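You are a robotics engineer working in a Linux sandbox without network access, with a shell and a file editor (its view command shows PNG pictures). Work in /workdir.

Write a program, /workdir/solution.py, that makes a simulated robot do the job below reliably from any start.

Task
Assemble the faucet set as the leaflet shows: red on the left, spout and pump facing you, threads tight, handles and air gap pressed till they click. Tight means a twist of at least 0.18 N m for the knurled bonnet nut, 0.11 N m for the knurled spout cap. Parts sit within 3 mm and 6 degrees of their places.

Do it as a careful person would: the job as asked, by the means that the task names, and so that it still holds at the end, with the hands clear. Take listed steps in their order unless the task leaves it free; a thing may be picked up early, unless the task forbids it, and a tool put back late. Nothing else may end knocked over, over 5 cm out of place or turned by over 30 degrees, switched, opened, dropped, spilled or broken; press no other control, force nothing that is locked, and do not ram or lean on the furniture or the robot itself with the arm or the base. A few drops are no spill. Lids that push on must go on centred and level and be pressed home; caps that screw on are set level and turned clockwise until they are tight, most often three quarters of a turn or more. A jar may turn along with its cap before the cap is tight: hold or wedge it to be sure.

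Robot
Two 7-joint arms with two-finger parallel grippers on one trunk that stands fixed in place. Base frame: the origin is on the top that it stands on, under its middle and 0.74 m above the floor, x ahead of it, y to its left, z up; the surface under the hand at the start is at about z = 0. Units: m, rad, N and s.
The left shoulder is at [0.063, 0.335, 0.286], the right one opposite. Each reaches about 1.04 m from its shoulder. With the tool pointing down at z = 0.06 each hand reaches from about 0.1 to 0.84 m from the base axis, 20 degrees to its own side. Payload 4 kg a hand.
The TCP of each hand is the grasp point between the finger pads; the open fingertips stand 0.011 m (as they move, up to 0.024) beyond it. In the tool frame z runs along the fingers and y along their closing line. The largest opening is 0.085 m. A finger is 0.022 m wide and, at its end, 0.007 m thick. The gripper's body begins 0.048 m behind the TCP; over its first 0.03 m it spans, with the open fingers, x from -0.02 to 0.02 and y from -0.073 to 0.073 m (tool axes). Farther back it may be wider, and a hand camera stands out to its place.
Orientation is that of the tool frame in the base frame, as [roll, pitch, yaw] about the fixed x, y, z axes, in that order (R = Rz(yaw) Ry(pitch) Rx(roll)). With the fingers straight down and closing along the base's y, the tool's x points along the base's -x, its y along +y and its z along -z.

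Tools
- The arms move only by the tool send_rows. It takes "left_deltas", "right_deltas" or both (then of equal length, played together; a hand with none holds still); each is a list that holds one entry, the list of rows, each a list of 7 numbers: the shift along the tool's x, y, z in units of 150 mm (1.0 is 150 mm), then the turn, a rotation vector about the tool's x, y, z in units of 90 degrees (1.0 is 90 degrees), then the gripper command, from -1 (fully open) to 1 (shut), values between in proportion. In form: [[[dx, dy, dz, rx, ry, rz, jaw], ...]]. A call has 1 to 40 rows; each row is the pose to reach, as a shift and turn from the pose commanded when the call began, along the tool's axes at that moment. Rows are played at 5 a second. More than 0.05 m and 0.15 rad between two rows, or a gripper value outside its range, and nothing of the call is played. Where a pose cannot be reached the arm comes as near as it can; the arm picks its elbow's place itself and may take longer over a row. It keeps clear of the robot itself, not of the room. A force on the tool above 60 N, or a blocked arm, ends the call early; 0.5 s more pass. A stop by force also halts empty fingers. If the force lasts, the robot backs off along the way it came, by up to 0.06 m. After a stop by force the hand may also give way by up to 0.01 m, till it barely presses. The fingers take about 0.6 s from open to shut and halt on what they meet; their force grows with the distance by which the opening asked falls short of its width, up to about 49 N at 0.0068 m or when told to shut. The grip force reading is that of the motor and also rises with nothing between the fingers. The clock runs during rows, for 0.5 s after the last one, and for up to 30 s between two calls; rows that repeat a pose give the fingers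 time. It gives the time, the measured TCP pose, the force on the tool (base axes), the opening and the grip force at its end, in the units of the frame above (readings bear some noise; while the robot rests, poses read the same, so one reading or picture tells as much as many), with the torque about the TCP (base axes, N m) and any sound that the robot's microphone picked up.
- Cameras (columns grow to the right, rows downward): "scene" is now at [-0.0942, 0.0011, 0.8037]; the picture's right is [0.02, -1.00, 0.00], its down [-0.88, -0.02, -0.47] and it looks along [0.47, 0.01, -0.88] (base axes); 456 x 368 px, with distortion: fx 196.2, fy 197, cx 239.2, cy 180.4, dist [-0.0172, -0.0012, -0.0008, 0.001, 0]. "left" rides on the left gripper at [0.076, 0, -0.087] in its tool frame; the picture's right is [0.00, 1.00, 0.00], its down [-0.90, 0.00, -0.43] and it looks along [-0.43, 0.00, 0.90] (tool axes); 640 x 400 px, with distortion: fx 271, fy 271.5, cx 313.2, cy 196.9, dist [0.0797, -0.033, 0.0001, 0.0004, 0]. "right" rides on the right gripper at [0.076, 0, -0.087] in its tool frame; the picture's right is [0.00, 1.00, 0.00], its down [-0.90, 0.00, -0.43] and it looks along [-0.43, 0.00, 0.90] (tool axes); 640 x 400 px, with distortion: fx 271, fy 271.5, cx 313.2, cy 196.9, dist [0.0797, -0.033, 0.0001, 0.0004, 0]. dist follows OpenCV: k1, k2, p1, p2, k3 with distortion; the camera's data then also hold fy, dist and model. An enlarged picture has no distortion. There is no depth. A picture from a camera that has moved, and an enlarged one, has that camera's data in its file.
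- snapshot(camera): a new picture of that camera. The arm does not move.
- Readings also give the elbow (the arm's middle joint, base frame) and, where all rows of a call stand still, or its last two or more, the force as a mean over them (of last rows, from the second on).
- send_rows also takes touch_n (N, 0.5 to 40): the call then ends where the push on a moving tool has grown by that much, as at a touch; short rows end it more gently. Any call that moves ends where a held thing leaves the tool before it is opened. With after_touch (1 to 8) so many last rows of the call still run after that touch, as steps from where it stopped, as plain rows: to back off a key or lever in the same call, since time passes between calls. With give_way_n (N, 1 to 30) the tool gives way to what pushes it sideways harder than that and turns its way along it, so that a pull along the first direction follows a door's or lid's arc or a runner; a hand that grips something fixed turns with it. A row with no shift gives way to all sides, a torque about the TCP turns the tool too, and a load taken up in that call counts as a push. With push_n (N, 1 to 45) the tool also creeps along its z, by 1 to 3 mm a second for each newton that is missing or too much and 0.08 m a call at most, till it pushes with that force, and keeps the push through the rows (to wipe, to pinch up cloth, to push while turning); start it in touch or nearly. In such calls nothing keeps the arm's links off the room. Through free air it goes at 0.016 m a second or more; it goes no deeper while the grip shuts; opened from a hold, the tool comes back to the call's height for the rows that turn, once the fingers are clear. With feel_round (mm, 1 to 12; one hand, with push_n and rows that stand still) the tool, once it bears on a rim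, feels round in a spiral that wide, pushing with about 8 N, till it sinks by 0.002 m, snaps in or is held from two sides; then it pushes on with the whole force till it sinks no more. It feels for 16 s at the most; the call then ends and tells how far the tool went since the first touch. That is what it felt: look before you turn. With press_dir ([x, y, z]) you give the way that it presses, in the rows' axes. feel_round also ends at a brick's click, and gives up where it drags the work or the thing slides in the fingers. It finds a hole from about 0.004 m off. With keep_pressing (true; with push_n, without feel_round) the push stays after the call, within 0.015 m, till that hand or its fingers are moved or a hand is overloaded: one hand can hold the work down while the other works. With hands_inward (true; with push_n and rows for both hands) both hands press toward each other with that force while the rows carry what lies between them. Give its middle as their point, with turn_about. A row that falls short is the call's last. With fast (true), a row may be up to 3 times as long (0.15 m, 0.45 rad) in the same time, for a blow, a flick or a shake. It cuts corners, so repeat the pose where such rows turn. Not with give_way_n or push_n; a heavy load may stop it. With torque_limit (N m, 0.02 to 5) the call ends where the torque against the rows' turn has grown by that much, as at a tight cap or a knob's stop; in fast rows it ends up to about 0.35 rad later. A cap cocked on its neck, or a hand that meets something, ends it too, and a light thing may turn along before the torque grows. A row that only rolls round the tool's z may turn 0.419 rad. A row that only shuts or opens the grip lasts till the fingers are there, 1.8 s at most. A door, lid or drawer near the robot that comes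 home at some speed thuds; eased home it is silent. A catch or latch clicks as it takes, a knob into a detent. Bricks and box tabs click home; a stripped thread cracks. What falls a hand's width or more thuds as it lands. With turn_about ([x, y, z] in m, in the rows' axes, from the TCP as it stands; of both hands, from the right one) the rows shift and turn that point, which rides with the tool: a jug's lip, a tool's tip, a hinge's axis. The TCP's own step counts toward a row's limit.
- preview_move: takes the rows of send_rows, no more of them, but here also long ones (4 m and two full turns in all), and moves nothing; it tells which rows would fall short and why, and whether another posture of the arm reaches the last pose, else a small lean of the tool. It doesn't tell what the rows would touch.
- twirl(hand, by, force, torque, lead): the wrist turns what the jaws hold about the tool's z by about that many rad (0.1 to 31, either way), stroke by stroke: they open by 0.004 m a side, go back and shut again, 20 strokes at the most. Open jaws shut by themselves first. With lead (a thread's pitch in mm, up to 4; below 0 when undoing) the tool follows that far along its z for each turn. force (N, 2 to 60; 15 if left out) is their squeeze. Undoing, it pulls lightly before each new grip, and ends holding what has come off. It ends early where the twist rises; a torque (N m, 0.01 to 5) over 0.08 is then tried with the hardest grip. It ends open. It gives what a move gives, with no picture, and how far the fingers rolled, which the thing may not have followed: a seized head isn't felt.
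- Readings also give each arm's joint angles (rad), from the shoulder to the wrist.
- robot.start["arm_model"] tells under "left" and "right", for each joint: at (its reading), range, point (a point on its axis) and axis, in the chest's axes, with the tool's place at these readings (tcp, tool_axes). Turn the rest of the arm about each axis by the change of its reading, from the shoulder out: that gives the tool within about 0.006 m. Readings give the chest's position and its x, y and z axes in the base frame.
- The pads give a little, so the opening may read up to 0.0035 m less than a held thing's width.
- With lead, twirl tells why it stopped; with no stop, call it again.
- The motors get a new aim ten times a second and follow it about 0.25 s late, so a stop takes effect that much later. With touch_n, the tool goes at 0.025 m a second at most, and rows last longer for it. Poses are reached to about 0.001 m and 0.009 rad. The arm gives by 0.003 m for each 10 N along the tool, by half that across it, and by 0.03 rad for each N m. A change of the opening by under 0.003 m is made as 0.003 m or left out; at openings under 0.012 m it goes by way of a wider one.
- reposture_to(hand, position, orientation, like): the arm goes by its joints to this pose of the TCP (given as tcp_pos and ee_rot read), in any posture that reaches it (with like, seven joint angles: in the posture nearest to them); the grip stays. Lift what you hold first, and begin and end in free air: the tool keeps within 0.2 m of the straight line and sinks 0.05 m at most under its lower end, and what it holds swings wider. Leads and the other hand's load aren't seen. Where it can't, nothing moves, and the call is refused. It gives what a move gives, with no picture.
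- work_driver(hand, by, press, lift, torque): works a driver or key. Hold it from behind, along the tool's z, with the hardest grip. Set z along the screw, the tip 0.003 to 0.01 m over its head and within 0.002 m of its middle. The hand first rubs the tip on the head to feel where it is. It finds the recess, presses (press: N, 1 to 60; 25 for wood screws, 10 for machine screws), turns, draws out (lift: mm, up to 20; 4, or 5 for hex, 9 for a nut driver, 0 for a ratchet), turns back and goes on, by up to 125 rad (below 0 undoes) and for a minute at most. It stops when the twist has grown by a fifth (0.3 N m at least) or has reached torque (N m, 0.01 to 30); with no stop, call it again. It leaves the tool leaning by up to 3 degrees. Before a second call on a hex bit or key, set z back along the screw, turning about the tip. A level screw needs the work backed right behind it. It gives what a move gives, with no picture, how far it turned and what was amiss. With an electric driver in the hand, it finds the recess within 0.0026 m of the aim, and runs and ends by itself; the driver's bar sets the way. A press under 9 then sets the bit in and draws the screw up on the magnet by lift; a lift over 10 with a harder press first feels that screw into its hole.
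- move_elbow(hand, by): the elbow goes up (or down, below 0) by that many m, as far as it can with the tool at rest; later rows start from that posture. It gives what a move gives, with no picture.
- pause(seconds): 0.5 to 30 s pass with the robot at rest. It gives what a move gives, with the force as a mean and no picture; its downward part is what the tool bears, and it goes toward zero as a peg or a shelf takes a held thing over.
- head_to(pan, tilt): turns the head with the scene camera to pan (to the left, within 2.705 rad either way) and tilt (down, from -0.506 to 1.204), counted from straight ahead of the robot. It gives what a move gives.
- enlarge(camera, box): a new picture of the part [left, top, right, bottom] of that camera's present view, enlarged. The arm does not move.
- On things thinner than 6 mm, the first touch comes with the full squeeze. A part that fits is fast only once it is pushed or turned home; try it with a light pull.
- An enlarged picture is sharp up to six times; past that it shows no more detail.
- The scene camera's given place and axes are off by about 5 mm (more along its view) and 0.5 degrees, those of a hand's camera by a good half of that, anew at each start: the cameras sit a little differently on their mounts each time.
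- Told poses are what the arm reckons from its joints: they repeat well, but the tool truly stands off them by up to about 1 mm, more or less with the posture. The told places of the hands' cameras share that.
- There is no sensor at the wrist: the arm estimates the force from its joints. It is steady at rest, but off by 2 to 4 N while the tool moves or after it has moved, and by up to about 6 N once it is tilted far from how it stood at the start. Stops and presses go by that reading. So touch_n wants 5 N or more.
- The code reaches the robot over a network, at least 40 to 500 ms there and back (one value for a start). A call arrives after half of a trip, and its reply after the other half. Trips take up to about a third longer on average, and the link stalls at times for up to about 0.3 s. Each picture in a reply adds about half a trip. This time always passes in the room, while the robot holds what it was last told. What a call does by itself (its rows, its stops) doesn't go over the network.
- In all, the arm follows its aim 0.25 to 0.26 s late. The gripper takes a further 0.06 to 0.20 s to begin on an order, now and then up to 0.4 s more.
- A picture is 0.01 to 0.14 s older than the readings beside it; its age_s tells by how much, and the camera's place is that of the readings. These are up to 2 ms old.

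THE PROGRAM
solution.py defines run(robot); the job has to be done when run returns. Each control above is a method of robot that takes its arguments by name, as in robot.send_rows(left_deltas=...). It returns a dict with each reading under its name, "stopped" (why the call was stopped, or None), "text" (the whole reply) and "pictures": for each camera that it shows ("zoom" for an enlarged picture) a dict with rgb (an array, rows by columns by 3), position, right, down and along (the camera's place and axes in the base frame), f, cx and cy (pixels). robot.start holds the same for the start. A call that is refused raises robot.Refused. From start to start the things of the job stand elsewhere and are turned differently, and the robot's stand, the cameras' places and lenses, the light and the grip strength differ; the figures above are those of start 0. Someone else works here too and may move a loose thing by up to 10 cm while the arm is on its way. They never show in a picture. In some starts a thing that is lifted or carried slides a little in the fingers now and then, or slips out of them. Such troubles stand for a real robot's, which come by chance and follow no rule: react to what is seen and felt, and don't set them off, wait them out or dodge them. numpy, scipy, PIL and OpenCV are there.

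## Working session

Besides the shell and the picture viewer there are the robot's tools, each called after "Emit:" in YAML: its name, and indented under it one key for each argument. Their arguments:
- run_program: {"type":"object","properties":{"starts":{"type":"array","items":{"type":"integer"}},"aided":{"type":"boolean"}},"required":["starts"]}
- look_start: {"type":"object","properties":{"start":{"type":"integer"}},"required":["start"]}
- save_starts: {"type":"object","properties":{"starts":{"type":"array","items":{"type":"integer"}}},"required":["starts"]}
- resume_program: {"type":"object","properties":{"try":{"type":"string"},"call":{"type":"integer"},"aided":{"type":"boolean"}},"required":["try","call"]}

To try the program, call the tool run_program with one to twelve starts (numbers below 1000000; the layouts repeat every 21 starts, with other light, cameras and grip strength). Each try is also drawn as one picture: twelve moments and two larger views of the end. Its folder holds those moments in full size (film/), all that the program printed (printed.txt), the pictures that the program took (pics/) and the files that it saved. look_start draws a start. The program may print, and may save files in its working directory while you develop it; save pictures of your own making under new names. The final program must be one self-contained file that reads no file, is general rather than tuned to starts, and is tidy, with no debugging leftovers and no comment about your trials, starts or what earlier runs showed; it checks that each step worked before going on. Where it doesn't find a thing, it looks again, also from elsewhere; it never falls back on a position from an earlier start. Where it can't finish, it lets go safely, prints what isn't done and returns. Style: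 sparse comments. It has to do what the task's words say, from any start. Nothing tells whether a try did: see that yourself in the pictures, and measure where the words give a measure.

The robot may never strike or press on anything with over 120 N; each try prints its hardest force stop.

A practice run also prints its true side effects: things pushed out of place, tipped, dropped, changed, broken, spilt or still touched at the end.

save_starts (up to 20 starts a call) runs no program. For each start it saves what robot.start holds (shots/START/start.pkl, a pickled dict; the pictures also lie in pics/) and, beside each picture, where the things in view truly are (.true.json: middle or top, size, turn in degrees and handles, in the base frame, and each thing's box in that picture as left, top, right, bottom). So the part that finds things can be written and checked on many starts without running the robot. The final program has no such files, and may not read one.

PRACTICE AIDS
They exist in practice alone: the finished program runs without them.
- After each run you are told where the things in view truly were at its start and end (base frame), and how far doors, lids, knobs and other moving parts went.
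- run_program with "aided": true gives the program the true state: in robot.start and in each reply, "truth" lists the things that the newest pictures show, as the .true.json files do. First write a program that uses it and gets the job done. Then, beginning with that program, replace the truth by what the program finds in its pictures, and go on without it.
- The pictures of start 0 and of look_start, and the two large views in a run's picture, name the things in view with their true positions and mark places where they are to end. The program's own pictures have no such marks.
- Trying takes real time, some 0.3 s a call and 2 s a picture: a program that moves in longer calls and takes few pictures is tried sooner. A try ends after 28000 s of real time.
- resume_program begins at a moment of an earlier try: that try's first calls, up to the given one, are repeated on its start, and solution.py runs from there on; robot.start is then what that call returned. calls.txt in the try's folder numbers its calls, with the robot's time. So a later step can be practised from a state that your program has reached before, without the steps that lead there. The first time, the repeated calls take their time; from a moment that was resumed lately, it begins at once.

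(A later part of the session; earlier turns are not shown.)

```bash
cd /workdir; cat runs/057_start177/printed.txt | head -40
```

```text
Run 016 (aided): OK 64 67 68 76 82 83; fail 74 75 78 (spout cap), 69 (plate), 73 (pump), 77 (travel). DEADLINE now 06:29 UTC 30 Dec
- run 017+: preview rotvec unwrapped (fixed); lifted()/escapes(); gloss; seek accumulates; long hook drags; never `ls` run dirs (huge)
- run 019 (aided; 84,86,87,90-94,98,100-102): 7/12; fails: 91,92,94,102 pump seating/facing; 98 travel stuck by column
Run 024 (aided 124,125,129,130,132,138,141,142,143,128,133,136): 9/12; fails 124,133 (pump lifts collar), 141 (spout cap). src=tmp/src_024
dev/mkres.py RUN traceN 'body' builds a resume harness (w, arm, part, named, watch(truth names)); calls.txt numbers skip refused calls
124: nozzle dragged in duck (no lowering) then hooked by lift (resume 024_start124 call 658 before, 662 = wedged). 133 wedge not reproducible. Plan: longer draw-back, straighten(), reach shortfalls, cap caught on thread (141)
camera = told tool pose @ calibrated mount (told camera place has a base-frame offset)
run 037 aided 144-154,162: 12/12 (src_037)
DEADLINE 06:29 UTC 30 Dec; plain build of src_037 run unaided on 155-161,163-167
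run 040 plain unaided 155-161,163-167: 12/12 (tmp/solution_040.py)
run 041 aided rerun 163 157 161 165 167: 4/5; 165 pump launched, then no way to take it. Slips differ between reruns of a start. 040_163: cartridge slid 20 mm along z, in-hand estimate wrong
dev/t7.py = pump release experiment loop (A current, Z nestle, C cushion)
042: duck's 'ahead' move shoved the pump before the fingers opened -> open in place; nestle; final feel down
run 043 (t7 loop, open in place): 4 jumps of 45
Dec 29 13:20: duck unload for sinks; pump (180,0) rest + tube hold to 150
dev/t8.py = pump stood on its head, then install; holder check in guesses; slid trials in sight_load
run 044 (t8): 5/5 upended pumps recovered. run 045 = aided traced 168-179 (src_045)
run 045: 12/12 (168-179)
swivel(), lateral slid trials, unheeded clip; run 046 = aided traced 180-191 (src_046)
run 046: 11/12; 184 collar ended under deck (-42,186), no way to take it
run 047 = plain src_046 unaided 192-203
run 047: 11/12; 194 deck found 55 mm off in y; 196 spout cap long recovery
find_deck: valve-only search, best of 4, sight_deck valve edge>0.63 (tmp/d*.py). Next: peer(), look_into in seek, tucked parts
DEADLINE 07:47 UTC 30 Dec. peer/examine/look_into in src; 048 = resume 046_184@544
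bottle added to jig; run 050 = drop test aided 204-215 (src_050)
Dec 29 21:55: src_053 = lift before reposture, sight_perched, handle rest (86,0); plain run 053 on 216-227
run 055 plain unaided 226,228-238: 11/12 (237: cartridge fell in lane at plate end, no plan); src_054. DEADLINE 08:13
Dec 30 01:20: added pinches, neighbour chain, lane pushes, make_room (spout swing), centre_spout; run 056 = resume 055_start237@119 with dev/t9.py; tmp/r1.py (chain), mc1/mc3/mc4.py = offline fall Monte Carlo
```

```bash
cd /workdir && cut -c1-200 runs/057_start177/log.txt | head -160
```

```text
4 t1176 sight_place shift [0.8 0.  0. ] 0.73
7 t1184 reach_in miss [0.7 0.5 0.6]
15 inspect True like 0.92 1.00 0.74 w7.7 #0 / 0.92 1.00 0.74 w7.6 #0 off [ 0.4  0.1 -0.9] lean 0.5 yaw 57.3 TRUE [-45. -69. 151.] yaw -33.0 tilt 1 z [0.101, 0.201]
15 t1199 guide err[ 0.7 -0.   1. ] lean 0/1
19 t1215 confirm True like 0.98 0.98 1.00 w8.6 #0 err[-0.5  0.  -0.1] lean 0/0
23 t1221 confirm True like 1.00 0.99 1.00 w8.2 #0 err[-0.3 -0.2 -0.1] lean 0/0
23 t1221 approach ASIDE air gap capleft w35 open 49 tilt 30 cost 3.6 0.5 seats False at [173.  400.2  28.8] slide [0. 0. 0.]
25 t1227 reach_in miss [-0.1  0.6 -0.2]
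29 load w34.7 moved [0.3 0.1 0.2] [-0. -0.  0.]  like 1.00 0.98 0.98 w7.8 #0 err[ 0.3 -0.3  0.1] lean 0/0
    > 34 send_rows line feel stopped in row 22 (left hand): touch
40 t1265 sight_place shift [-0.3  1.3 -0.2] 0.78
43 t1273 reach_in miss [-0.1 -0.4  0.4]
51 inspect True like 0.97 0.98 0.75 w7.5 #0 / 0.97 0.98 0.74 w7.5 #0 off [ 0.3 -0.1 -1.1] lean 0.4 yaw -0.2 TRUE [-83.   0. 151.] yaw -90.0 tilt 1 z [0.101, 0.201]
51 t1288 guide err[1.1 0.2 1. ] lean 0/1
55 t1294 sight_place shift [0.7 0.1 0.1] 0.74
58 t1301 reach_in miss [-0.2 -0.5 -0.2]
    > 59 twirl g tighten fingers rolled: 0.017 | strokes: 2 | stopped: the twist at the wrist rose to the torque asked for
    twirl went [ 0.3 -0.3  0.4] tip 176.0  F [ 1.7 -0.7  0.2] [18.  7. 39.]
61 t1316 screw (True, 0.017)
62 inspect True like 1.00 0.95 1.00 w5.6 #0 off [0.3 0.1 2.1] lean 0.0 yaw 90.0 TRUE [  0.   0. 181.] yaw -26.0 tilt 0 z [0.169, 0.193]
===== air gap cap real 936
    > 67 preview_move peer g right hand would fall short: row 21, 22 (row 21: the arm would meet the robot's body; short by 0.009 m and 0.017 rad; another posture of the arm reaches the last pose)
    > 68 preview_move peer g right hand would fall short: row 23 (row 23: the arm would meet the robot's body; short by 0.101 m and 0.07 rad; another posture of the arm reaches the last pose)
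    > 69 preview_move peer g right hand would fall short: row 22, 23 (row 22: the arm would meet the robot's body; short by 0.007 m and 0.017 rad; another posture of the arm reaches the last pose)
    > 70 preview_move peer g right hand would fall short: row 22 (row 22: the arm would meet the robot's body; short by 0.105 m and 0.052 rad; another posture of the arm reaches the last pose)
    > 71 preview_move peer g right hand would fall short: row 23 (row 23: the arm would meet the robot's body; short by 0.101 m and 0.07 rad; another posture of the arm reaches the last pose)
    > 74 preview_move peer g right hand would fall short: row 32, 33 (row 32: the arm would meet the robot's body; short by 0.101 m and 0.07 rad; another posture of the arm reaches the last pose)
    > 75 preview_move peer g right hand would fall short: row 33, 34, 35 (row 33: the arm would meet the robot's body; short by 0.05 m and 0.035 rad; another posture of the arm reaches the last pose)
    > 76 preview_move peer g right hand would fall short: row 34, 35 (row 34: the arm would meet the robot's body; short by 0.095 m and 0.07 rad; another posture of the arm reaches the last pose)
    > 77 preview_move peer g right hand would fall short: row 33, 34 (row 33: the arm would meet the robot's body; short by 0.096 m and 0.07 rad; another posture of the arm reaches the last pose)
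    > 78 preview_move peer g right hand would fall short: row 33, 34 (row 33: the arm would meet the robot's body; short by 0.099 m and 0.07 rad; another posture of the arm reaches the last pose)
    > 81 preview_move peer g right hand would fall short: row 28, 29 (row 28: the arm would meet the robot's body; short by 0.095 m and 0.07 rad; another posture of the arm reaches the last pose)
    > 82 preview_move peer g right hand would fall short: row 29, 30, 31 (row 29: the arm would meet the robot's body; short by 0.046 m and 0.035 rad; another posture of the arm reaches the last pose
    > 83 preview_move peer g right hand would fall short: row 30, 31 (row 30: the arm would meet the robot's body; short by 0.087 m and 0.105 rad; another posture of the arm reaches the last pose)
    > 84 preview_move peer g right hand would fall short: row 29, 30 (row 29: the arm would meet the robot's body; short by 0.097 m and 0.07 rad; another posture of the arm reaches the last pose)
    > 85 preview_move peer g right hand would fall short: row 31, 32 (row 31: the arm would meet the robot's body; short by 0.099 m and 0.07 rad; another posture of the arm reaches the last pose)
    > 88 preview_move peer g right hand would fall short: row 27, 28 (row 27: the arm would meet the robot's body; short by 0.098 m and 0.07 rad; another posture of the arm reaches the last pose)
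    > 89 preview_move peer g right hand would fall short: row 27, 28, 29 (row 27: the arm would meet the robot's body; short by 0.018 m and 0.07 rad; another posture of the arm reaches the last pose)
    > 90 preview_move peer g right hand would fall short: row 28, 29, 30 (row 28: the arm would meet the robot's body; short by 0.046 m and 0.035 rad; another posture of the arm reaches the last pose
    > 91 preview_move peer g right hand would fall short: row 28, 29 (row 28: the arm would meet the robot's body; short by 0.096 m and 0.07 rad; another posture of the arm reaches the last pose)
    > 92 preview_move peer g right hand would fall short: row 32, 33 (row 32: the arm would meet the robot's body; short by 0.099 m and 0.07 rad; another posture of the arm reaches the last pose)
    > 95 reposture_to travel overlook it found no way there; nothing moved
    > 99 reposture_to travel park 
102 t1373 peer left slant 45 at [-34.9 -80.1  10. ]
    > 108 reposture_to travel overlook 
109 t1390 peer left slant 15 at [-81.4  21.7   8.8]
110 t1390 confirm True like 0.98 0.97 1.00 w8.4 #0 / 0.58 0.87 1.00 w1.3 #0 / 0.98 0.97 1.00 w8.4 #0 err[ 1.   0.7 -0. ] lean 0/0
110 t1390 seek air gap cap [284.1  70.7   0.1] err[ 1.   0.7 -0. ] lean 0/0
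114 t1410 peer left slant 30 at [-80.9  20.9   9.2]
115 t1410 confirm True like 0.97 0.94 1.00 w8.3 #0 / 0.55 0.92 1.00 w2.3 #0 / 0.96 0.94 1.00 w8.4 #0 err[ 0.8 -1.  -0. ] lean 0/0
120 t1431 peer left slant 15 at [-81.2  19.2   9.2]
121 t1431 confirm True like 0.99 0.97 1.00 w8.5 #0 / 0.59 0.81 1.00 w1.6 #0 / 0.98 0.97 1.00 w8.4 #0 err[ 1.   0.7 -0.1] lean 0/0
126 t1440 sight_place shift [1.6 0.4 0. ] 0.72
129 t1448 reach_in miss [ 0.8 -0.6 -0.6]
137 inspect True like 0.86 1.00 0.74 w7.1 #0 / 0.50 0.70 0.26 w0.7 #0 / 0.87 1.00 0.74 w7.2 #0 off [ 0.2  0.1 -0.9] lean 0.4 yaw 58.2 TRUE [-44. -70. 151.] yaw -32.0 tilt 1 z [0.101, 0.201]
137 t1463 guide err[0.9 0.2 1. ] lean 0/1
    > 141 reposture_to travel park 
145 t1492 confirm True like 0.92 0.98 1.00 w6.6 #0 / 0.58 0.97 1.00 w1.1 #0 / 0.91 0.98 1.00 w6.6 #0 err[-0.6 -0.  -0.2] lean 0/0
149 t1498 confirm True like 0.97 0.98 1.00 w7.3 #0 / 0.62 0.89 1.00 w1.4 #0 / 0.97 0.99 1.00 w7.4 #0 err[ 0.6  0.3 -0.3] lean 0/0
149 t1498 approach right w35 open 49 tilt 15 cost 3.5 0.8 seats True at [277.8  70.3  28.3] slide [-1.5  3.7  0. ]
151 t1505 reach_in miss [ 0.3 -0.3  0.4]
156 load w34.7 moved [0.1 0.  0.2] [ 0.  -0.1 -0. ]  like 1.00 0.88 0.98 w7.7 #0 err[ 1.1 -0.3 -0.3] lean 0/0
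160 load w34.7 moved [-0. -0.  0.] [0. 0. 0.]  like 1.00 0.85 0.98 w7.9 #0 err[-0.3 -0.7 -0.1] lean 0/0
161 t1520 sight_place shift [-0.8 -0.4  0.1] 0.76
164 load w34.7 moved [-0. -0.  0.] [0. 0. 0.]  like 1.00 0.85 0.98 w7.8 #0 err[-0.4 -1.2 -0.4] lean 0/0
165 t1525 sight_place shift [ 0.1 -0.2 -0.1] 0.80
    > 166 send_rows line feel stopped in row 10 (right hand): touch
    feel went [  0.4  -0.3 -18.8] tip 112.5 foot 106.9 F [-1.9  0.   2.4] [  3. -15.  29.]
    push went [ 0.1  0.  -0.2] tip 112.3 foot 106.7 F [-3.1 -0.8  9. ] [ -2. -13.  29.]
168 load w34.7 moved [-0. -0.  0.] [0. 0. 0.]  like 0.99 0.85 0.98 w7.9 #0 err[ 0.2 -0.3 -0.4] lean 0/0
168 t1533 sink True tilt 14 off [ 0.1 -0.1  0.8] F [-3.1 -0.8  9. ] TRUE [   0. -178.  116.] yaw 29.0 tilt 0 z [0.107, 0.125]
171 inspect True like 0.99 0.97 1.00 w8.5 #0 off [ 0.2 -0.3  0.9] lean 0.2 yaw -119.7 TRUE [   0. -178.  116.] yaw 29.0 tilt 0 z [0.107, 0.125]
175 t1544 sight_place shift [ 0.  -0.3 -0.1] 0.82
    > 178 send_rows line feel stopped in row 16 (right hand): touch
    feel went [ -0.2   0.1 -38.7] tip 124.6  F [-1.7  2.7  3.2] [-41. -22.  10.]
    > 179 send_rows push press heard: snap
    push went [ 0.1 -0.1 -1.3] tip 123.3  F [-8.8 -3.6 31.6] [-32.  -3.  11.]
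185 t1565 sight_place shift [-0.2 -0.5 -0. ] 0.69
188 t1572 reach_in miss [-0.   0.4  0. ]
196 inspect True like 0.94 0.99 0.74 w7.0 #0 / 0.95 0.99 0.75 w7.3 #0 off [-0.1  0.5 -1.5] lean 0.6 yaw -0.2 TRUE [-83.   0. 151.] yaw -90.0 tilt 1 z [0.101, 0.201]
196 t1587 guide err[1.1 0.2 1. ] lean 0/1
200 t1594 sight_place shift [-0.4  0.8  0. ] 0.54
203 t1601 reach_in miss [-0.6  0.3 -0.3]
    > 204 twirl g tighten fingers rolled: 0.035 | strokes: 2 | stopped: the twist at the wrist rose to the torque asked for
    twirl went [ 0.9 -0.5  0.2] tip 175.9  F [-2.2  0.1  1.3] [  9. -13.  14.]
206 t1616 screw (True, 0.035)
207 inspect True like 0.96 0.91 1.00 w4.6 #0 off [0.2 0.1 1.6] lean 0.0 yaw 90.0 TRUE [  0.   0. 181.] yaw -25.0 tilt 0 z [0.169, 0.193]
===== pump collar real 1163
    > 214 reposture_to travel approach 
215 t1643 confirm True like 0.98 0.94 1.00 w10.4 #2 / 0.57 0.90 0.92 w3.4 #0 err[ 1.1  0.6 -0.4] lean 8/8
219 t1648 confirm True like 0.98 0.91 1.00 w10.3 #1 / 0.67 0.90 0.93 w4.4 #0 err[ 0.   0.8 -0.5] lean 8/8
219 t1648 approach left w40 open 54 tilt 8 cost 0.1 0.0 seats True at [404.3 402.3  45.1] slide [0. 0. 0.]
221 t1655 reach_in miss [ 0.6 -0.6  0.2]
225 load w39.4 moved [-0.6  0.  -0.3] [ 0.2 -0.1  0. ]  like 0.99 0.88 0.98 w9.5 #0 err[ 1.  -0.2 -0.4] lean 8/8
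    > 230 reposture_to travel carry 
231 load w39.4 moved [0. 0. 0.] [0. 0. 0.]  like 0.99 0.97 0.98 w10.4 #0 err[0.9 0.3 0.1] lean 0/0
232 t1679 sight_place shift [2.3 0.2 0. ] 0.75
235 load w39.4 moved [0. 0. 0.] [0. 0. 0.]  like 1.00 0.98 0.89 w9.7 #0 err[ 0.3  0.1 -0.1] lean 0/0
236 t1684 sight_place shift [1.3 0.2 0. ] 0.76
    > 237 send_rows line feel stopped in row 5 (left hand): touch
    feel went [-1.6  0.  -5.9] tip 105.3 foot 84.0 F [ 0.6 -1.2  1.3] [15.  8. 27.]
    push went [0. 0. 0.] tip 105.3 foot 84.0 F [-1.  -0.6  8.2] [16.  6. 27.]
239 load w39.4 moved [0. 0. 0.] [0. 0. 0.]  like 0.99 0.98 0.75 w8.5 #0 err[ 0.   0.1 -0. ] lean 0/1
240 t1695 peck True
    > 241 send_rows line feel stopped in row 7 (left hand): touch
    feel went [  0.2   0.2 -11.9] tip 87.5 foot 66.2 F [2.3 0.2 1.6] [-6. 13. 33.]
    push went [ 0.2  0.  -0.1] tip 87.4 foot 66.1 F [1.  0.8 9. ] [-4. 30. 33.]
243 load w39.4 moved [0. 0. 0.] [0. 0. 0.]  like 0.00 0.00 0.00 w-0.1 #0 err[0.5 0.4 0.1] lean 0/0
243 t1700 sink True tilt 0 off [-0.7  1.2  0. ] F [1.  0.8 9. ] TRUE [  0. 179.  84.] yaw 100.0 tilt 0 z [0.066, 0.102]
246 inspect True like 1.00 0.96 0.86 w9.4 #0 off [0.2 1.  0.6] lean 0.1 yaw 120.1 TRUE [  0. 179.  84.] yaw 100.0 tilt 0 z [0.066, 0.102]
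===== air gap cover real 1232
250 t1717 confirm True like 0.98 1.00 1.00 w9.3 #0 err[-0.1 -0.9 -0.1] lean 0/0
254 t1722 confirm True like 0.97 1.00 1.00 w9.1 #0 err[-0.2 -0.8 -0.1] lean 0/0
254 t1722 approach left w43 open 57 tilt 0 cost 2.7 0.2 seats True at [ 229.8 -293.7   42.3] slide [0. 0. 0.]
256 t1728 reach_in miss [ 0.3 -0.9 -0.8]
260 load w42.5 moved [-0.2  0.1 -0.1] [-0.1  0.2  0. ]  like 0.99 1.00 0.99 w9.9 #0 err[-0.7 -0.2 -0.3] lean 0/0
264 load w42.5 moved [-0. -0.  0.] [0. 0. 0.]  like 0.99 0.81 0.99 w10.2 #0 err[0.9 1.2 0.1] lean 1/1
265 t1742 sight_place shift [0.5 0.8 0.1] 0.83
268 load w42.5 moved [-0. -0.  0.] [0. 0. 0.]  like 1.00 0.83 0.99 w10.3 #0 err[-0.   0.9  0.3] lean 0/0
269 t1748 sight_place shift [0.2 1.1 0.1] 0.79
    > 270 send_rows line feel stopped in row 19 (left hand): touch
    feel went [  0.9  -0.7 -40.3] tip 108.6 foot 89.0 F [ 0.9 -0.1  1.5] [-6.  5. 20.]
    push went [ 0.1 -0.1 -0.1] tip 108.5 foot 88.9 F [-0.3  1.9  7.9] [ 0. 10. 19.]
272 load w42.5 moved [-0. -0.  0.] [0. 0. 0.]  like 0.99 0.86 0.99 w10.3 #0 err[ 0.8  0.2 -0.1] lean 0/0
272 t1758 sink True tilt 0 off [ 0.7 -0.8  0.8] F [-0.3  1.9  7.9] TRUE [   0. -178.  112.] yaw 51.0 tilt 0 z [0.089, 0.135]
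275 inspect True like 0.99 0.91 1.00 w10.5 #0 off [ 0.6 -0.1  1.7] lean 0.2 yaw -90.0 TRUE [   0. -178.  112.] yaw 51.0 tilt 0 z [0.089, 0.135]
279 t1768 sight_place shift [-2.   0.2  0. ] 0.68
    > 282 send_rows line feel stopped in row 16 (left hand): touch
    feel went [ -0.8  -0.2 -36.8] tip 135.6  F [2.4 0.9 2.6] [-10.  28.  26.]
    > 283 send_rows push press heard: snap
    push went [-0.2  0.5 -1.5] tip 134.1  F [-3.6  8.7 29.4] [24. 33. 25.]
===== soap pump real 1297
289 t1795 confirm True like 0.85 0.94 1.00 w8.5 #0 err[ 0.3 -0.1  0.1] lean 90/90
293 t1801 confirm True like 0.86 0.95 1.00 w8.6 #0 err[0.4 0.3 0.1] lean 90/90
293 t1801 approach left w26 open 40 tilt 15 cost 10.9 2.5 seats True at [503.1 527.1  31.5] slide [0. 0. 0.]
295 t1806 reach_in miss [ 0.4 -0.1  0. ]
301 load w25.5 moved [-0.   0.1  0.4] [ 2.3  0.2 -0.3]  like 0.97 0.99 0.97 w9.5 #2 / 0.96 0.98 0.97 w9.5 #0 err[-0.   0.  -1.2] lean 90/90
305 load w25.5 moved [-0. -0.  0.] [0. 0. 0.]  like 0.94 0.99 0.97 w9.7 #0 err[ 0.6 -1.4 -0.7] lean 0/0
306 t1824 sight_place shift [1.6 0.5 0. ] 0.98
309 load w25.5 moved [-0. -0.  0.] [0. 0. 0.]  like 0.96 1.00 0.97 w10.1 #0 err[ 0.2 -1.4 -0.8] lean 0/0
310 t1830 sight_place shift [ 0.2  1.1 -0. ] 0.98
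    feel went [ -2.7   0.7 -74.4] tip 96.7 foot 34.1 F [0.  2.6 0.7] [-15. -21.  34.]
    feel went [ 0.   0.  -7.5] tip 89.2 foot 26.6 F [-0.5  3.9  5.2] [10. -8. 56.]
313 load w25.5 moved [-0. -0.  0.] [0. 0. 0.]  like 0.91 1.00 0.77 w7.3 #0 err[ 0.7 -1.7  0.1] lean 0/0
313 t1841 sink True tilt 90 off [ 0.   0.  -7.3] F [-0.5  3.9  5.2] TRUE [-31. 181.  81.] yaw -93.0 tilt 0 z [0.027, 0.136]
317 t1852 duck tilt 90 tcp z 106
321 inspect True like 1.00 1.00 1.00 w9.2 #0 / 1.00 1.00 1.00 w9.2 #0 off [ 0.1 -0.7 -1.8] lean 0.1 yaw -7.8 TRUE [-31. 182.  82.] yaw -98.0 tilt 0 z [0.027, 0.136]
325 t1866 sight_place shift [ 1.1  0.2 -0.1] 0.73
328 t1873 reach_in miss [0.  0.1 0.1]
336 inspect True like 0.99 1.00 1.00 w9.1 #0 / 0.99 1.00 1.00 w9.1 #0 off [-0.1 -0.1 -1.8] lean 0.1 yaw -0.6 TRUE [-31. 178.  82.] yaw -91.0 tilt 0 z [0.027, 0.136]
336 t1889 guide err[ 0.6  0.3 -0.5] lean 0/0
340 inspect True like 0.97 0.98 0.65 w7.4 #0 / 0.97 0.98 0.65 w7.4 #0 off [-0.4 -0.4 -1.3] lean 0.5 yaw 0.7 TRUE [-82.  -1. 151.] yaw -89.0 tilt 1 z [0.101, 0.201]
===== soap pump real 1392
344 inspect True like 0.97 1.00 1.00 w9.1 #0 / 0.98 1.00 1.00 w9.1 #0 off [-0.2 -0.2 -2. ] lean 0.1 yaw -0.6 TRUE [-31. 178.  82.] yaw -91.0 tilt 0 z [0.027, 0.136]
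344 t1901 review 
```

```bash
cd /workdir && ./build.sh && cat src/70_fitter.py
```

```text
# ---------------------------------------------------------------- the job

PITCH = 1.5


class Fitter(Worker):
    def __init__(self, robot):
        super().__init__(robot)
        self.done = []
        self.aimed = None       # the arm and tool pose of the present attempt
        self.swung = False      # the spout has been turned under its cap

    def approach(self, part, seat):
        """Brings a hand close over the part, looking as it goes, until a plan fits what it sees."""
        bench, stuck = self.bench, 0
        for _ in range(8):
            if part.pose is None or bench.under(part.middle) and not self.examine(part):
                self.seek(part)
            move, hidden = bench.plan(part, seat), bench.under(part.middle)
            if move.cost == np.inf:
                stuck += self.spot(self.peer(part.points(0.008), part), part)
                if stuck > 1 and seat:
                    self.make_room(part)
                continue
            arm, before, self.aimed = move.arm, part.pose, (move.arm, move.take.tool)
            self.travel(arm, move.take.hover, move.take.posture)
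            if (hidden or self.spot(arm, part)) and (move := bench.follow(move, part, before)):
                before, rise = part.pose, np.clip(part.points()[:, 2].max() - move.take.tool[2, 3], 0, 0.04) + 0.02
                arm.jaws(move.take.opening)
                arm.go(shift(z=rise) @ move.take.entry, step=0.025)
                if (hidden or self.confirm(arm, part)) and (move := bench.follow(move, part, before)):
                    return move
            bench.misses.append(self.aimed)
        part.lose(refute=True)
        raise Trouble('there is no way to take it')

    def reach_in(self, arm, tool):
        arm.aim = arm.pose
        if not arm.feel(self.bench.entry(tool, arm.opening)[0], tool):
            raise Trouble('the fingers met something on the way down')

    def draw_back(self, arm):
        arm.line(self.bench.entry(arm.aim, arm.opening)[0], step=0.012)

    def fetch(self, part, seat=True):
        """Takes the part up or, where it has no room for that, pushes or turns it to where it has more."""
        move = self.approach(part, seat)
        arm, part.handled = move.arm, True
        arm.jaws(move.take.opening)
        self.reach_in(arm, move.take.tool)
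        if not move.width:
            start = arm.pose
            part.pushes += ((part.middle, unit(move.slide)),)
            arm.feel(pose(move.slide) @ arm.aim, step=0.003, force=12)
            part.pose = pose((arm.pose - start)[:3, 3] - unit(move.slide) * 0.006) @ part.pose
            arm.line(pose(-unit(move.slide) * 0.004) @ arm.aim, step=0.004)
            self.draw_back(arm)
            return move
        if move.twist is not None:
            arm.jaws(0)
            part.pose = move.twist @ part.pose
            self.release(arm, move.take.opening)
            return move
        if part.nestle and move.seats:
            arm.line(pose(part.pose[:3, 2] * part.nestle * MM) @ arm.aim)
        if abs(arm.jaws(0) - move.width) > 0.0045:
            raise Trouble('the fingers did not get it')
        across = (inv(arm.pose) @ move.take.tool)[1, 3]
        arm.load, arm.held, arm.shown = part, shift(y=-across) @ inv(arm.pose) @ part.pose, None
        arm.go(shift(z=0.004) @ arm.aim, step=0.004)
        if move.slide.any() and not arm.feel(pose(move.slide) @ arm.aim, force=12):
            self.release(arm, move.take.opening)
            raise Trouble('it is caught under the deck')
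        arm.go(shift(z=0.035) @ arm.aim, step=0.012)
        self.sight_load(arm)
        return move

    def make_room(self, part):
        """Swings the fitted spout away from the part or, if that is no help, moves a loose neighbour aside."""
        def room(T):
            return np.linalg.norm((apply(T, np.linspace(0.05 * EX, 0.18 * EX, 8)) - part.middle)[:, :2], axis=1).min()

        spout = self.bench.named['spout']
        aside = max((self.bench.place(spout) @ turn(EZ, yaw) for yaw in (1, -1)), key=room)
        if spout.fitted and room(spout.pose) < min(room(aside) - 0.02, 0.15):
            self.guide(spout, aside)
        elif other := self.bench.neighbour(part):
            arm = self.fetch(other, seat=False).arm
            if arm.load:
                self.lay_down(arm)

    def carry(self, arm, goals, rise):
        """Takes the load over the best of the goals; gives that goal and the opening to let go with."""
        put = self.bench.put(arm, self.bench.relief(arm.load), inv(arm.held), arm.width, goals, rise)
        if put.cost == np.inf:
            raise Trouble('it cannot be put there as it sits in the fingers')
        self.aimed, hover = (arm, put.tool), at_height(put.tool, put.hover[2, 3])
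        q = arm.links.inverse(hover, put.posture, 1.0)[0]
        self.travel(arm, *((put.hover, put.posture) if q is None else (hover, q)))
        return put.tool @ arm.held, put.opening

    def release(self, arm, opening):
        part, arm.load = arm.load, None
        if part:
            part.pose = arm.pose @ arm.held
        arm.jaws(opening)
        self.draw_back(arm)

    def lay_down(self, arm):
        part = arm.load
        for _ in range(3):
            planned = arm.held
            goal, opening = self.carry(arm, self.bench.layings(part, self.bench.relief(part), planned), PUT_RISE)
            try:
                self.sight_load(arm)
            except Trouble:
                break
            if near(planned, arm.held, 0.004, 6 * DEG):
                break
        arm.feel(part.shape.standing(goal, -0.008) @ inv(arm.held), step=0.003, force=7)
        self.release(arm, opening)
        part.pose = part.settled(part.pose, 0)

    def line_up(self, arm, part, goal):
        """Lowers the load by eye to just over its way in; gives the goal as seen, or None if the load slid."""
        planned, error = arm.held, pose()
        height = self.bench.place(part)[2, 3] + (part.entry + 6) * MM
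        for doubt in (1.5, 0.6, 0.4, 0.4):
            self.sight_load(arm)
            if not near(planned, arm.held, 0.004, 6 * DEG):
                return None
            error = self.sight_place(arm, part, error, doubt)
            above = at_height(error @ goal, height)
            if near(part.pose, above, 0.0025, 2 * DEG):
                break
            arm.go(shift(z=0.015) @ above @ inv(arm.held), step=0.02)
            arm.feel(above @ inv(arm.held))
        return error @ goal

    def peck(self, arm):
        """Sets the load down lightly round about what stops it, until it finds its way in."""
        stop = arm.pose
        for i in range(1, 70):
            aside = pose(turn(EZ, 2.4 * i)[:3, 0] * 0.00062 * np.sqrt(i + 2)) @ stop
            arm.play([at_height(arm.aim, stop[2, 3] + 0.002)] + [shift(z=up * MM) @ aside for up in (2, 2, 0, -2.4, -2.4)])
            if arm.pose[2, 3] < stop[2, 3] - 0.0009:
                return True
        return False

    def sink(self, arm, part, goal):
        """Lowers the load onto its place, giving way to what guides it; tells whether it got there."""
        home, tool = self.bench.place(part)[2, 3], goal @ inv(arm.held)
        let_fall = goal[2, 3] > home + 0.003
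        slack = max(min((part.entry - part.stands_off) / 2, 6), part.sinks) * MM

        def excess():
            return (arm.pose @ arm.held)[2, 3] - max(goal[2, 3] + 0.003, home + part.stands_off * MM + slack)

        start, calm, bottom = arm.pose, arm.force, tool[2, 3] - (0 if let_fall else 0.003)
        arm.aim, planned, goals = start, arm.held, [at_height(tool, start[2, 3] - 0.004)]
        for _ in range(6):
            if arm.feel(*goals, at_height(tool, bottom), step=0.0025, force=6) and let_fall:
                break
            before, goals = excess(), []
            arm.push(9)
            side = (arm.force - calm) * [1, 1, 0]
            if excess() > 0:
                self.sight_load(arm)
            if excess() <= 0 or not near(planned, arm.held, np.inf, 4 * DEG):
                break
            if np.linalg.norm(side) > 3.5:
                arm.line(pose(side * 0.00015 + EZ * 0.001) @ arm.aim)
            elif excess() > before - 0.002 and not self.peck(arm):
                break
            tool = arm.aim
        if let_fall and excess() <= 0:
            arm.feel(shift(z=home - 0.002 - (arm.aim @ arm.held)[2, 3]) @ arm.aim, step=0.0015, force=6)
        self.sight_load(arm)
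        if excess() <= 0:
            return True
        arm.aim = stop = arm.pose
        if not arm.feel(at_height(arm.aim, start[2, 3] + 0.01), force=20) and part.torque:
            # It has caught its thread, and so is on.
            arm.line(stop)
            return True
        self.sight_load(arm)
        return False

    def duck(self, arm, part):
        """Opens wide and lowers the hand, so that what juts out over a finger comes off it and is not dragged along."""
        relief, arm.load = self.bench.relief(part), None
        if part.sinks:
            # With its load eased, the arm does not spring down as the fingers open.
            arm.line(shift(z=0.001) @ arm.pose)
        hand = hand_points(arm.jaws(0.052))
        room = -max(relief.sunk(apply(T, hand), 0.002) for T in (arm.aim, self.bench.entry(arm.aim, arm.opening)[0]))
        arm.feel(shift(z=-np.clip(room - 0.002, 0, 0.02)) @ arm.aim, step=0.003, force=7)
        ways = [arm.aim @ shift(z=-far) for far in (0.09, 0.07, 0.05, 0.035)]
        arm.feel(next((T for T in ways if relief.sunk(apply(T, hand), 0.002) < 0), ways[-1]))

    def seat(self, arm, part):
        bench, blocked = self.bench, 0
        for _ in range(5):
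            goal, opening = self.carry(arm, bench.seatings(part, bench.relief(part)), part.entry * MM + PUT_RISE)
            goal = self.line_up(arm, part, goal)
            if goal is None:
                continue
            if self.sink(arm, part, goal):
                x, y, _ = np.abs(apply(arm.held, part.shape.hull())).T
                if ((x < 0.03) & (y > arm.width / 2 + 0.012)).any():
                    self.duck(arm, part)
                else:
                    self.release(arm, opening)
                part.pose = bench.seated(part, part.stands_off * MM)
                return self.check(part, part.stands_off, arm)
            blocked += 1
            if blocked == 2:
                break
        raise Trouble('it does not go on')

    def inspect(self, part, high=0.0, arm=None):
        """Tells whether the part is seen to sit on its place, at most so many mm too high."""
        place, swivels = self.bench.place(part), part.order == 1
        for arm in (None if swivels else arm, None):
            box = box_around(part.points(0.01), 0.025 if swivels else 0.008)
            view = self.look(arm or self.overlook(part.middle, 0.24), box, part)
            frame, start = pose(place[:3, 3] + EZ * (part.middle - place[:3, 3])), part.pose
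            if part.order:
                start = start @ turn(EZ, swivel(view, part, frame))
            trials = [(start, spreads(1.5, 1.5, 1.5, 0.7, 0.7, 3)), (start, spreads(4, 4, 4, 5, 5, 8))]
            trials += [(shift(z=rise) @ start, spreads(4, 4, 4, 6, 6, 10)) for rise in (0.008, 0.016)]
            seen = match(view, part.shape, trials, frame, 0.12)
            there, off = seen.plausible() and seen.weight > 2.5, apply(seen.pose @ inv(place), frame[:3, 3]) - frame[:3, 3]
            if there and np.less([np.hypot(*off[:2]), off[2], lean_of(seen.pose)], [0.006, (high + 3) * MM, 4 * DEG]).all():
                part.pose = seen.pose
                part.pose = self.bench.seated(part, high * MM)
                return True
        if there:
            part.pose = seen.pose
        return False

    def check(self, part, high=0.0, arm=None):
        part.fitted = self.inspect(part, high, arm)
        if not part.fitted:
            raise Trouble('it does not sit right')

    def come_over(self, part, grips, way=()):
        """Brings a hand over the fitted part, for a grip with room to lead it that way; gives the tool's goal."""
        bench, options = self.bench, []
        relief = bench.relief(part)
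        for arm, grip, S in itertools.product(self.arms, grips, part.twins):
            stances = [bench.stance(arm, relief, T @ S @ grip.tool, grip.width, 0.08, (0.005,)) for T in (part.pose, *way)]
            cost = max(stance.cost for stance in stances) + grip.cost + (arm is not self.active)
            if cost < np.inf:
                options.append((cost + 0.2 * np.abs(stances[0].posture - arm.joints).sum(), arm, stances[0]))
        if not options:
            raise Trouble('there is no room to get at it')
        _, arm, stance = min(options, key=lambda option: option[0])
        self.aimed = arm, stance.tool
        self.travel(arm, stance.hover, stance.posture)
        error = self.sight_place(arm, part)
        arm.jaws(stance.opening)
        arm.go(shift(z=0.005) @ error @ stance.entry, step=0.02)
        return arm, error, error @ stance.tool

    def screw(self, part, by):
        """Screws the part down or, below 0, up; tells whether it got tight and how far the fingers rolled."""
        grip = cheapest(part.grips)
        grip = dataclasses.replace(grip, tool=shift(z=0.002) @ grip.tool)
        arm, _, tool = self.come_over(part, [grip], [part.pose @ turn(EZ, angle) for angle in (1, -1)])
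        self.reach_in(arm, tool)
        rolled = 0
        for _ in range(4 if by > 0 else 1):
            arm.call('twirl', hand=arm.name, by=by, force=20, torque=part.torque * (1 if by > 0 else 3),
                     lead=np.sign(by) * PITCH)
            rolled += abs(self.cell.reading.get('fingers rolled', 0))
            if tight := 'rose to the torque' in self.cell.reading['text']:
                break
        self.release(arm, grip.width + 0.012)
        return tight, rolled

    def tighten(self, part):
        tight, rolled = self.screw(part, 30)
        part.pose = self.bench.seated(part)
        if not tight:
            self.check(part, part.stands_off, self.active)
            raise Trouble('it does not get tight')
        if rolled < 10 and not self.inspect(part, 0, self.active):
            self.screw(part, -22)
            part.fitted = False
            raise Trouble('it jammed on its thread')

    def press(self, part):
        tips = Grip(shift(z=part.shape.hull()[:, 2].max()) @ downward() @ shift(z=-tip_reach(0)), 0, 0, True)
        arm, _, tool = self.come_over(part, [tips])
        arm.feel(shift(z=-0.01) @ tool, step=0.003, force=7)
        for force in (30, 45):
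            if not self.cell.clicked:
                arm.push(force)
        if not self.cell.clicked:
            arm.line(shift(z=-0.018) @ arm.aim, step=0.001)
        arm.aim = arm.pose
        arm.line(shift(z=0.045) @ arm.aim, step=0.015)
        arm.jaws(OPEN)
        part.pose = self.bench.seated(part)
        if not self.cell.clicked:
            self.check(part, part.stands_off, arm)
            raise Trouble('it did not click')

    def guide(self, part, *goals):
        """Takes hold of the part where it sits and leads it through the goals."""
        way = [blend(a, b, t) for a, b in zip((part.pose, *goals), goals) for t in np.linspace(0.05, 1, 20)]
        arm, error, tool = self.come_over(part, [grip for grip in part.grips if grip.seats], way[::-7])
        self.reach_in(arm, tool)
        width, grip = arm.jaws(0), inv(error @ part.pose) @ tool
        arm.play([error @ T @ grip for T in way], touch_n=12)
        part.pose = arm.pose @ inv(grip)
        self.release(arm, width + 0.01)
        part.pose = self.bench.seated(part, part.stands_off * MM)
        self.check(part, part.stands_off, arm)

    def face(self, part):
        """Swivels the part until it stands as in the leaflet; tells whether that was needed."""
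        for turned in range(4):
            angle = wrap(yaw_of(self.bench.place(part)) - yaw_of(part.pose), 2 * np.pi / part.order)
            if abs(angle) < 3 * DEG:
                return turned > 0
            self.guide(part, part.pose @ turn(EZ, angle))
        raise Trouble('it does not turn as the leaflet shows')

    def centre_spout(self):
        """Turns the spout back to the front if it stands aside; its cap is then tightened anew."""
        spout, cap = self.bench.named['spout'], self.bench.named['spout cap']
        self.swung |= spout.fitted and self.face(spout)
        if self.swung and cap.fitted:
            self.tighten(cap)
        self.swung = False

    def mend_socket(self, part):
        """Sees to it that the part's socket still sits in its hole; if the two lean there, leads them upright."""
        bench, socket, place = self.bench, part.socket, self.bench.place(part)
        if part.pose is not None and near(part.pose, place, 0.05, np.inf):
            part.lose()
        if part.pose is None and (seen := self.sight_leaning(part)) is not None:
            part.pose, socket.pose, socket.fitted = seen, bench.place(socket), True
            rise = seen[2, 3] - place[2, 3] - 0.003
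            if lean_of(seen) < 4 * DEG and rise < 0:
                return self.check(part)
            return self.guide(part, bench.seated(part, rise), bench.seated(part, -0.006))
        socket.fitted = socket.fitted and self.inspect(socket)
        if not socket.fitted:
            self.install(socket)

    def install(self, part):
        if part.fitted and part.order == 1:
            self.check(part)
        if part.socket and part.handled and not part.fitted:
            self.mend_socket(part)
        for _ in range(5):
            if part.fitted:
                break
            move = self.fetch(part)
            self.cell.clicked = False
            if move.seats:
                self.seat(move.arm, part)
            elif move.arm.load:
                self.lay_down(move.arm)
                self.centre_spout()
        if not part.fitted:
            raise Trouble('it cannot be taken in a way that fits')
        if part.order == 1 or part.order == 4 and not self.cell.clicked:
            self.face(part)
        if part.torque:
            self.tighten(part)
        if part.clicks and not self.cell.clicked:
            self.press(part)
        self.centre_spout()

    def review(self):
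        """Looks the finished faucet over and turns back what has swung aside."""
        if not self.inspect(self.bench.named['spout']):
            raise Trouble('the spout is not seen in its place')
        self.centre_spout()
        self.install(self.bench.named['soap pump'])

    def let_go(self):
        """Frees the hand at work, laying down what it holds or looking where that has fallen."""
        arm = self.active
        if arm is None or self.bench.pose is None:
            return
        part = arm.load
        if part and arm.width > 0.003:
            self.lay_down(arm)
            return
        self.release(arm, min(arm.width + 0.01, OPEN))
        if part and np.hypot(*(part.pose - self.bench.place(part))[:2, 3]) < 0.05:
            part.pose = guess = self.bench.seated(part, part.stands_off * MM)
            part.fitted = self.inspect(part, part.stands_off)
            if part.pose is not guess:
                return
        if part:
            part.lose()

    def persist(self, name, step, *arguments):
        """Tries a step until it has worked, clearing up after each failure."""
        for attempt in range(14):
            try:
                if attempt:
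                    self.let_go()
                step(*arguments)
                self.done.append(name)
                return
            except Exception as trouble:
                print(f'{name}: {trouble}')
                self.bench.misses += [self.aimed] * (self.aimed is not None)
                self.aimed = None
        raise Trouble(f'gave up on the {name}')

    def give_up(self):
        """Lays down what a hand still holds or, failing that, lowers it until it touches and lets go."""
            self.let_go()
        for arm in [arm for arm in self.arms if arm.load]:
            with contextlib.suppress(Trouble):
                arm.feel(at_height(arm.aim, 0))
            self.release(arm, min(arm.width + 0.01, OPEN))

    def clear_hands(self):
        for arm in sorted(self.arms, key=lambda arm: arm is not self.active):
            self.park(arm)

    def work(self):
        steps = [('survey', self.survey), *[(part.name, self.install, part) for part in self.bench.parts],
                 ('last look', self.review)]
        try:
            self.persist('start', self.clear_hands)
            for step in steps:
                self.persist(*step)
        except Trouble as trouble:
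            print(f'Not done, since it {trouble}:', ', '.join(name for name, *_ in steps if name not in self.done))
            self.give_up()
        with contextlib.suppress(Trouble):
            self.persist('end', self.clear_hands)


def run(robot):
    Fitter(robot).work()
```

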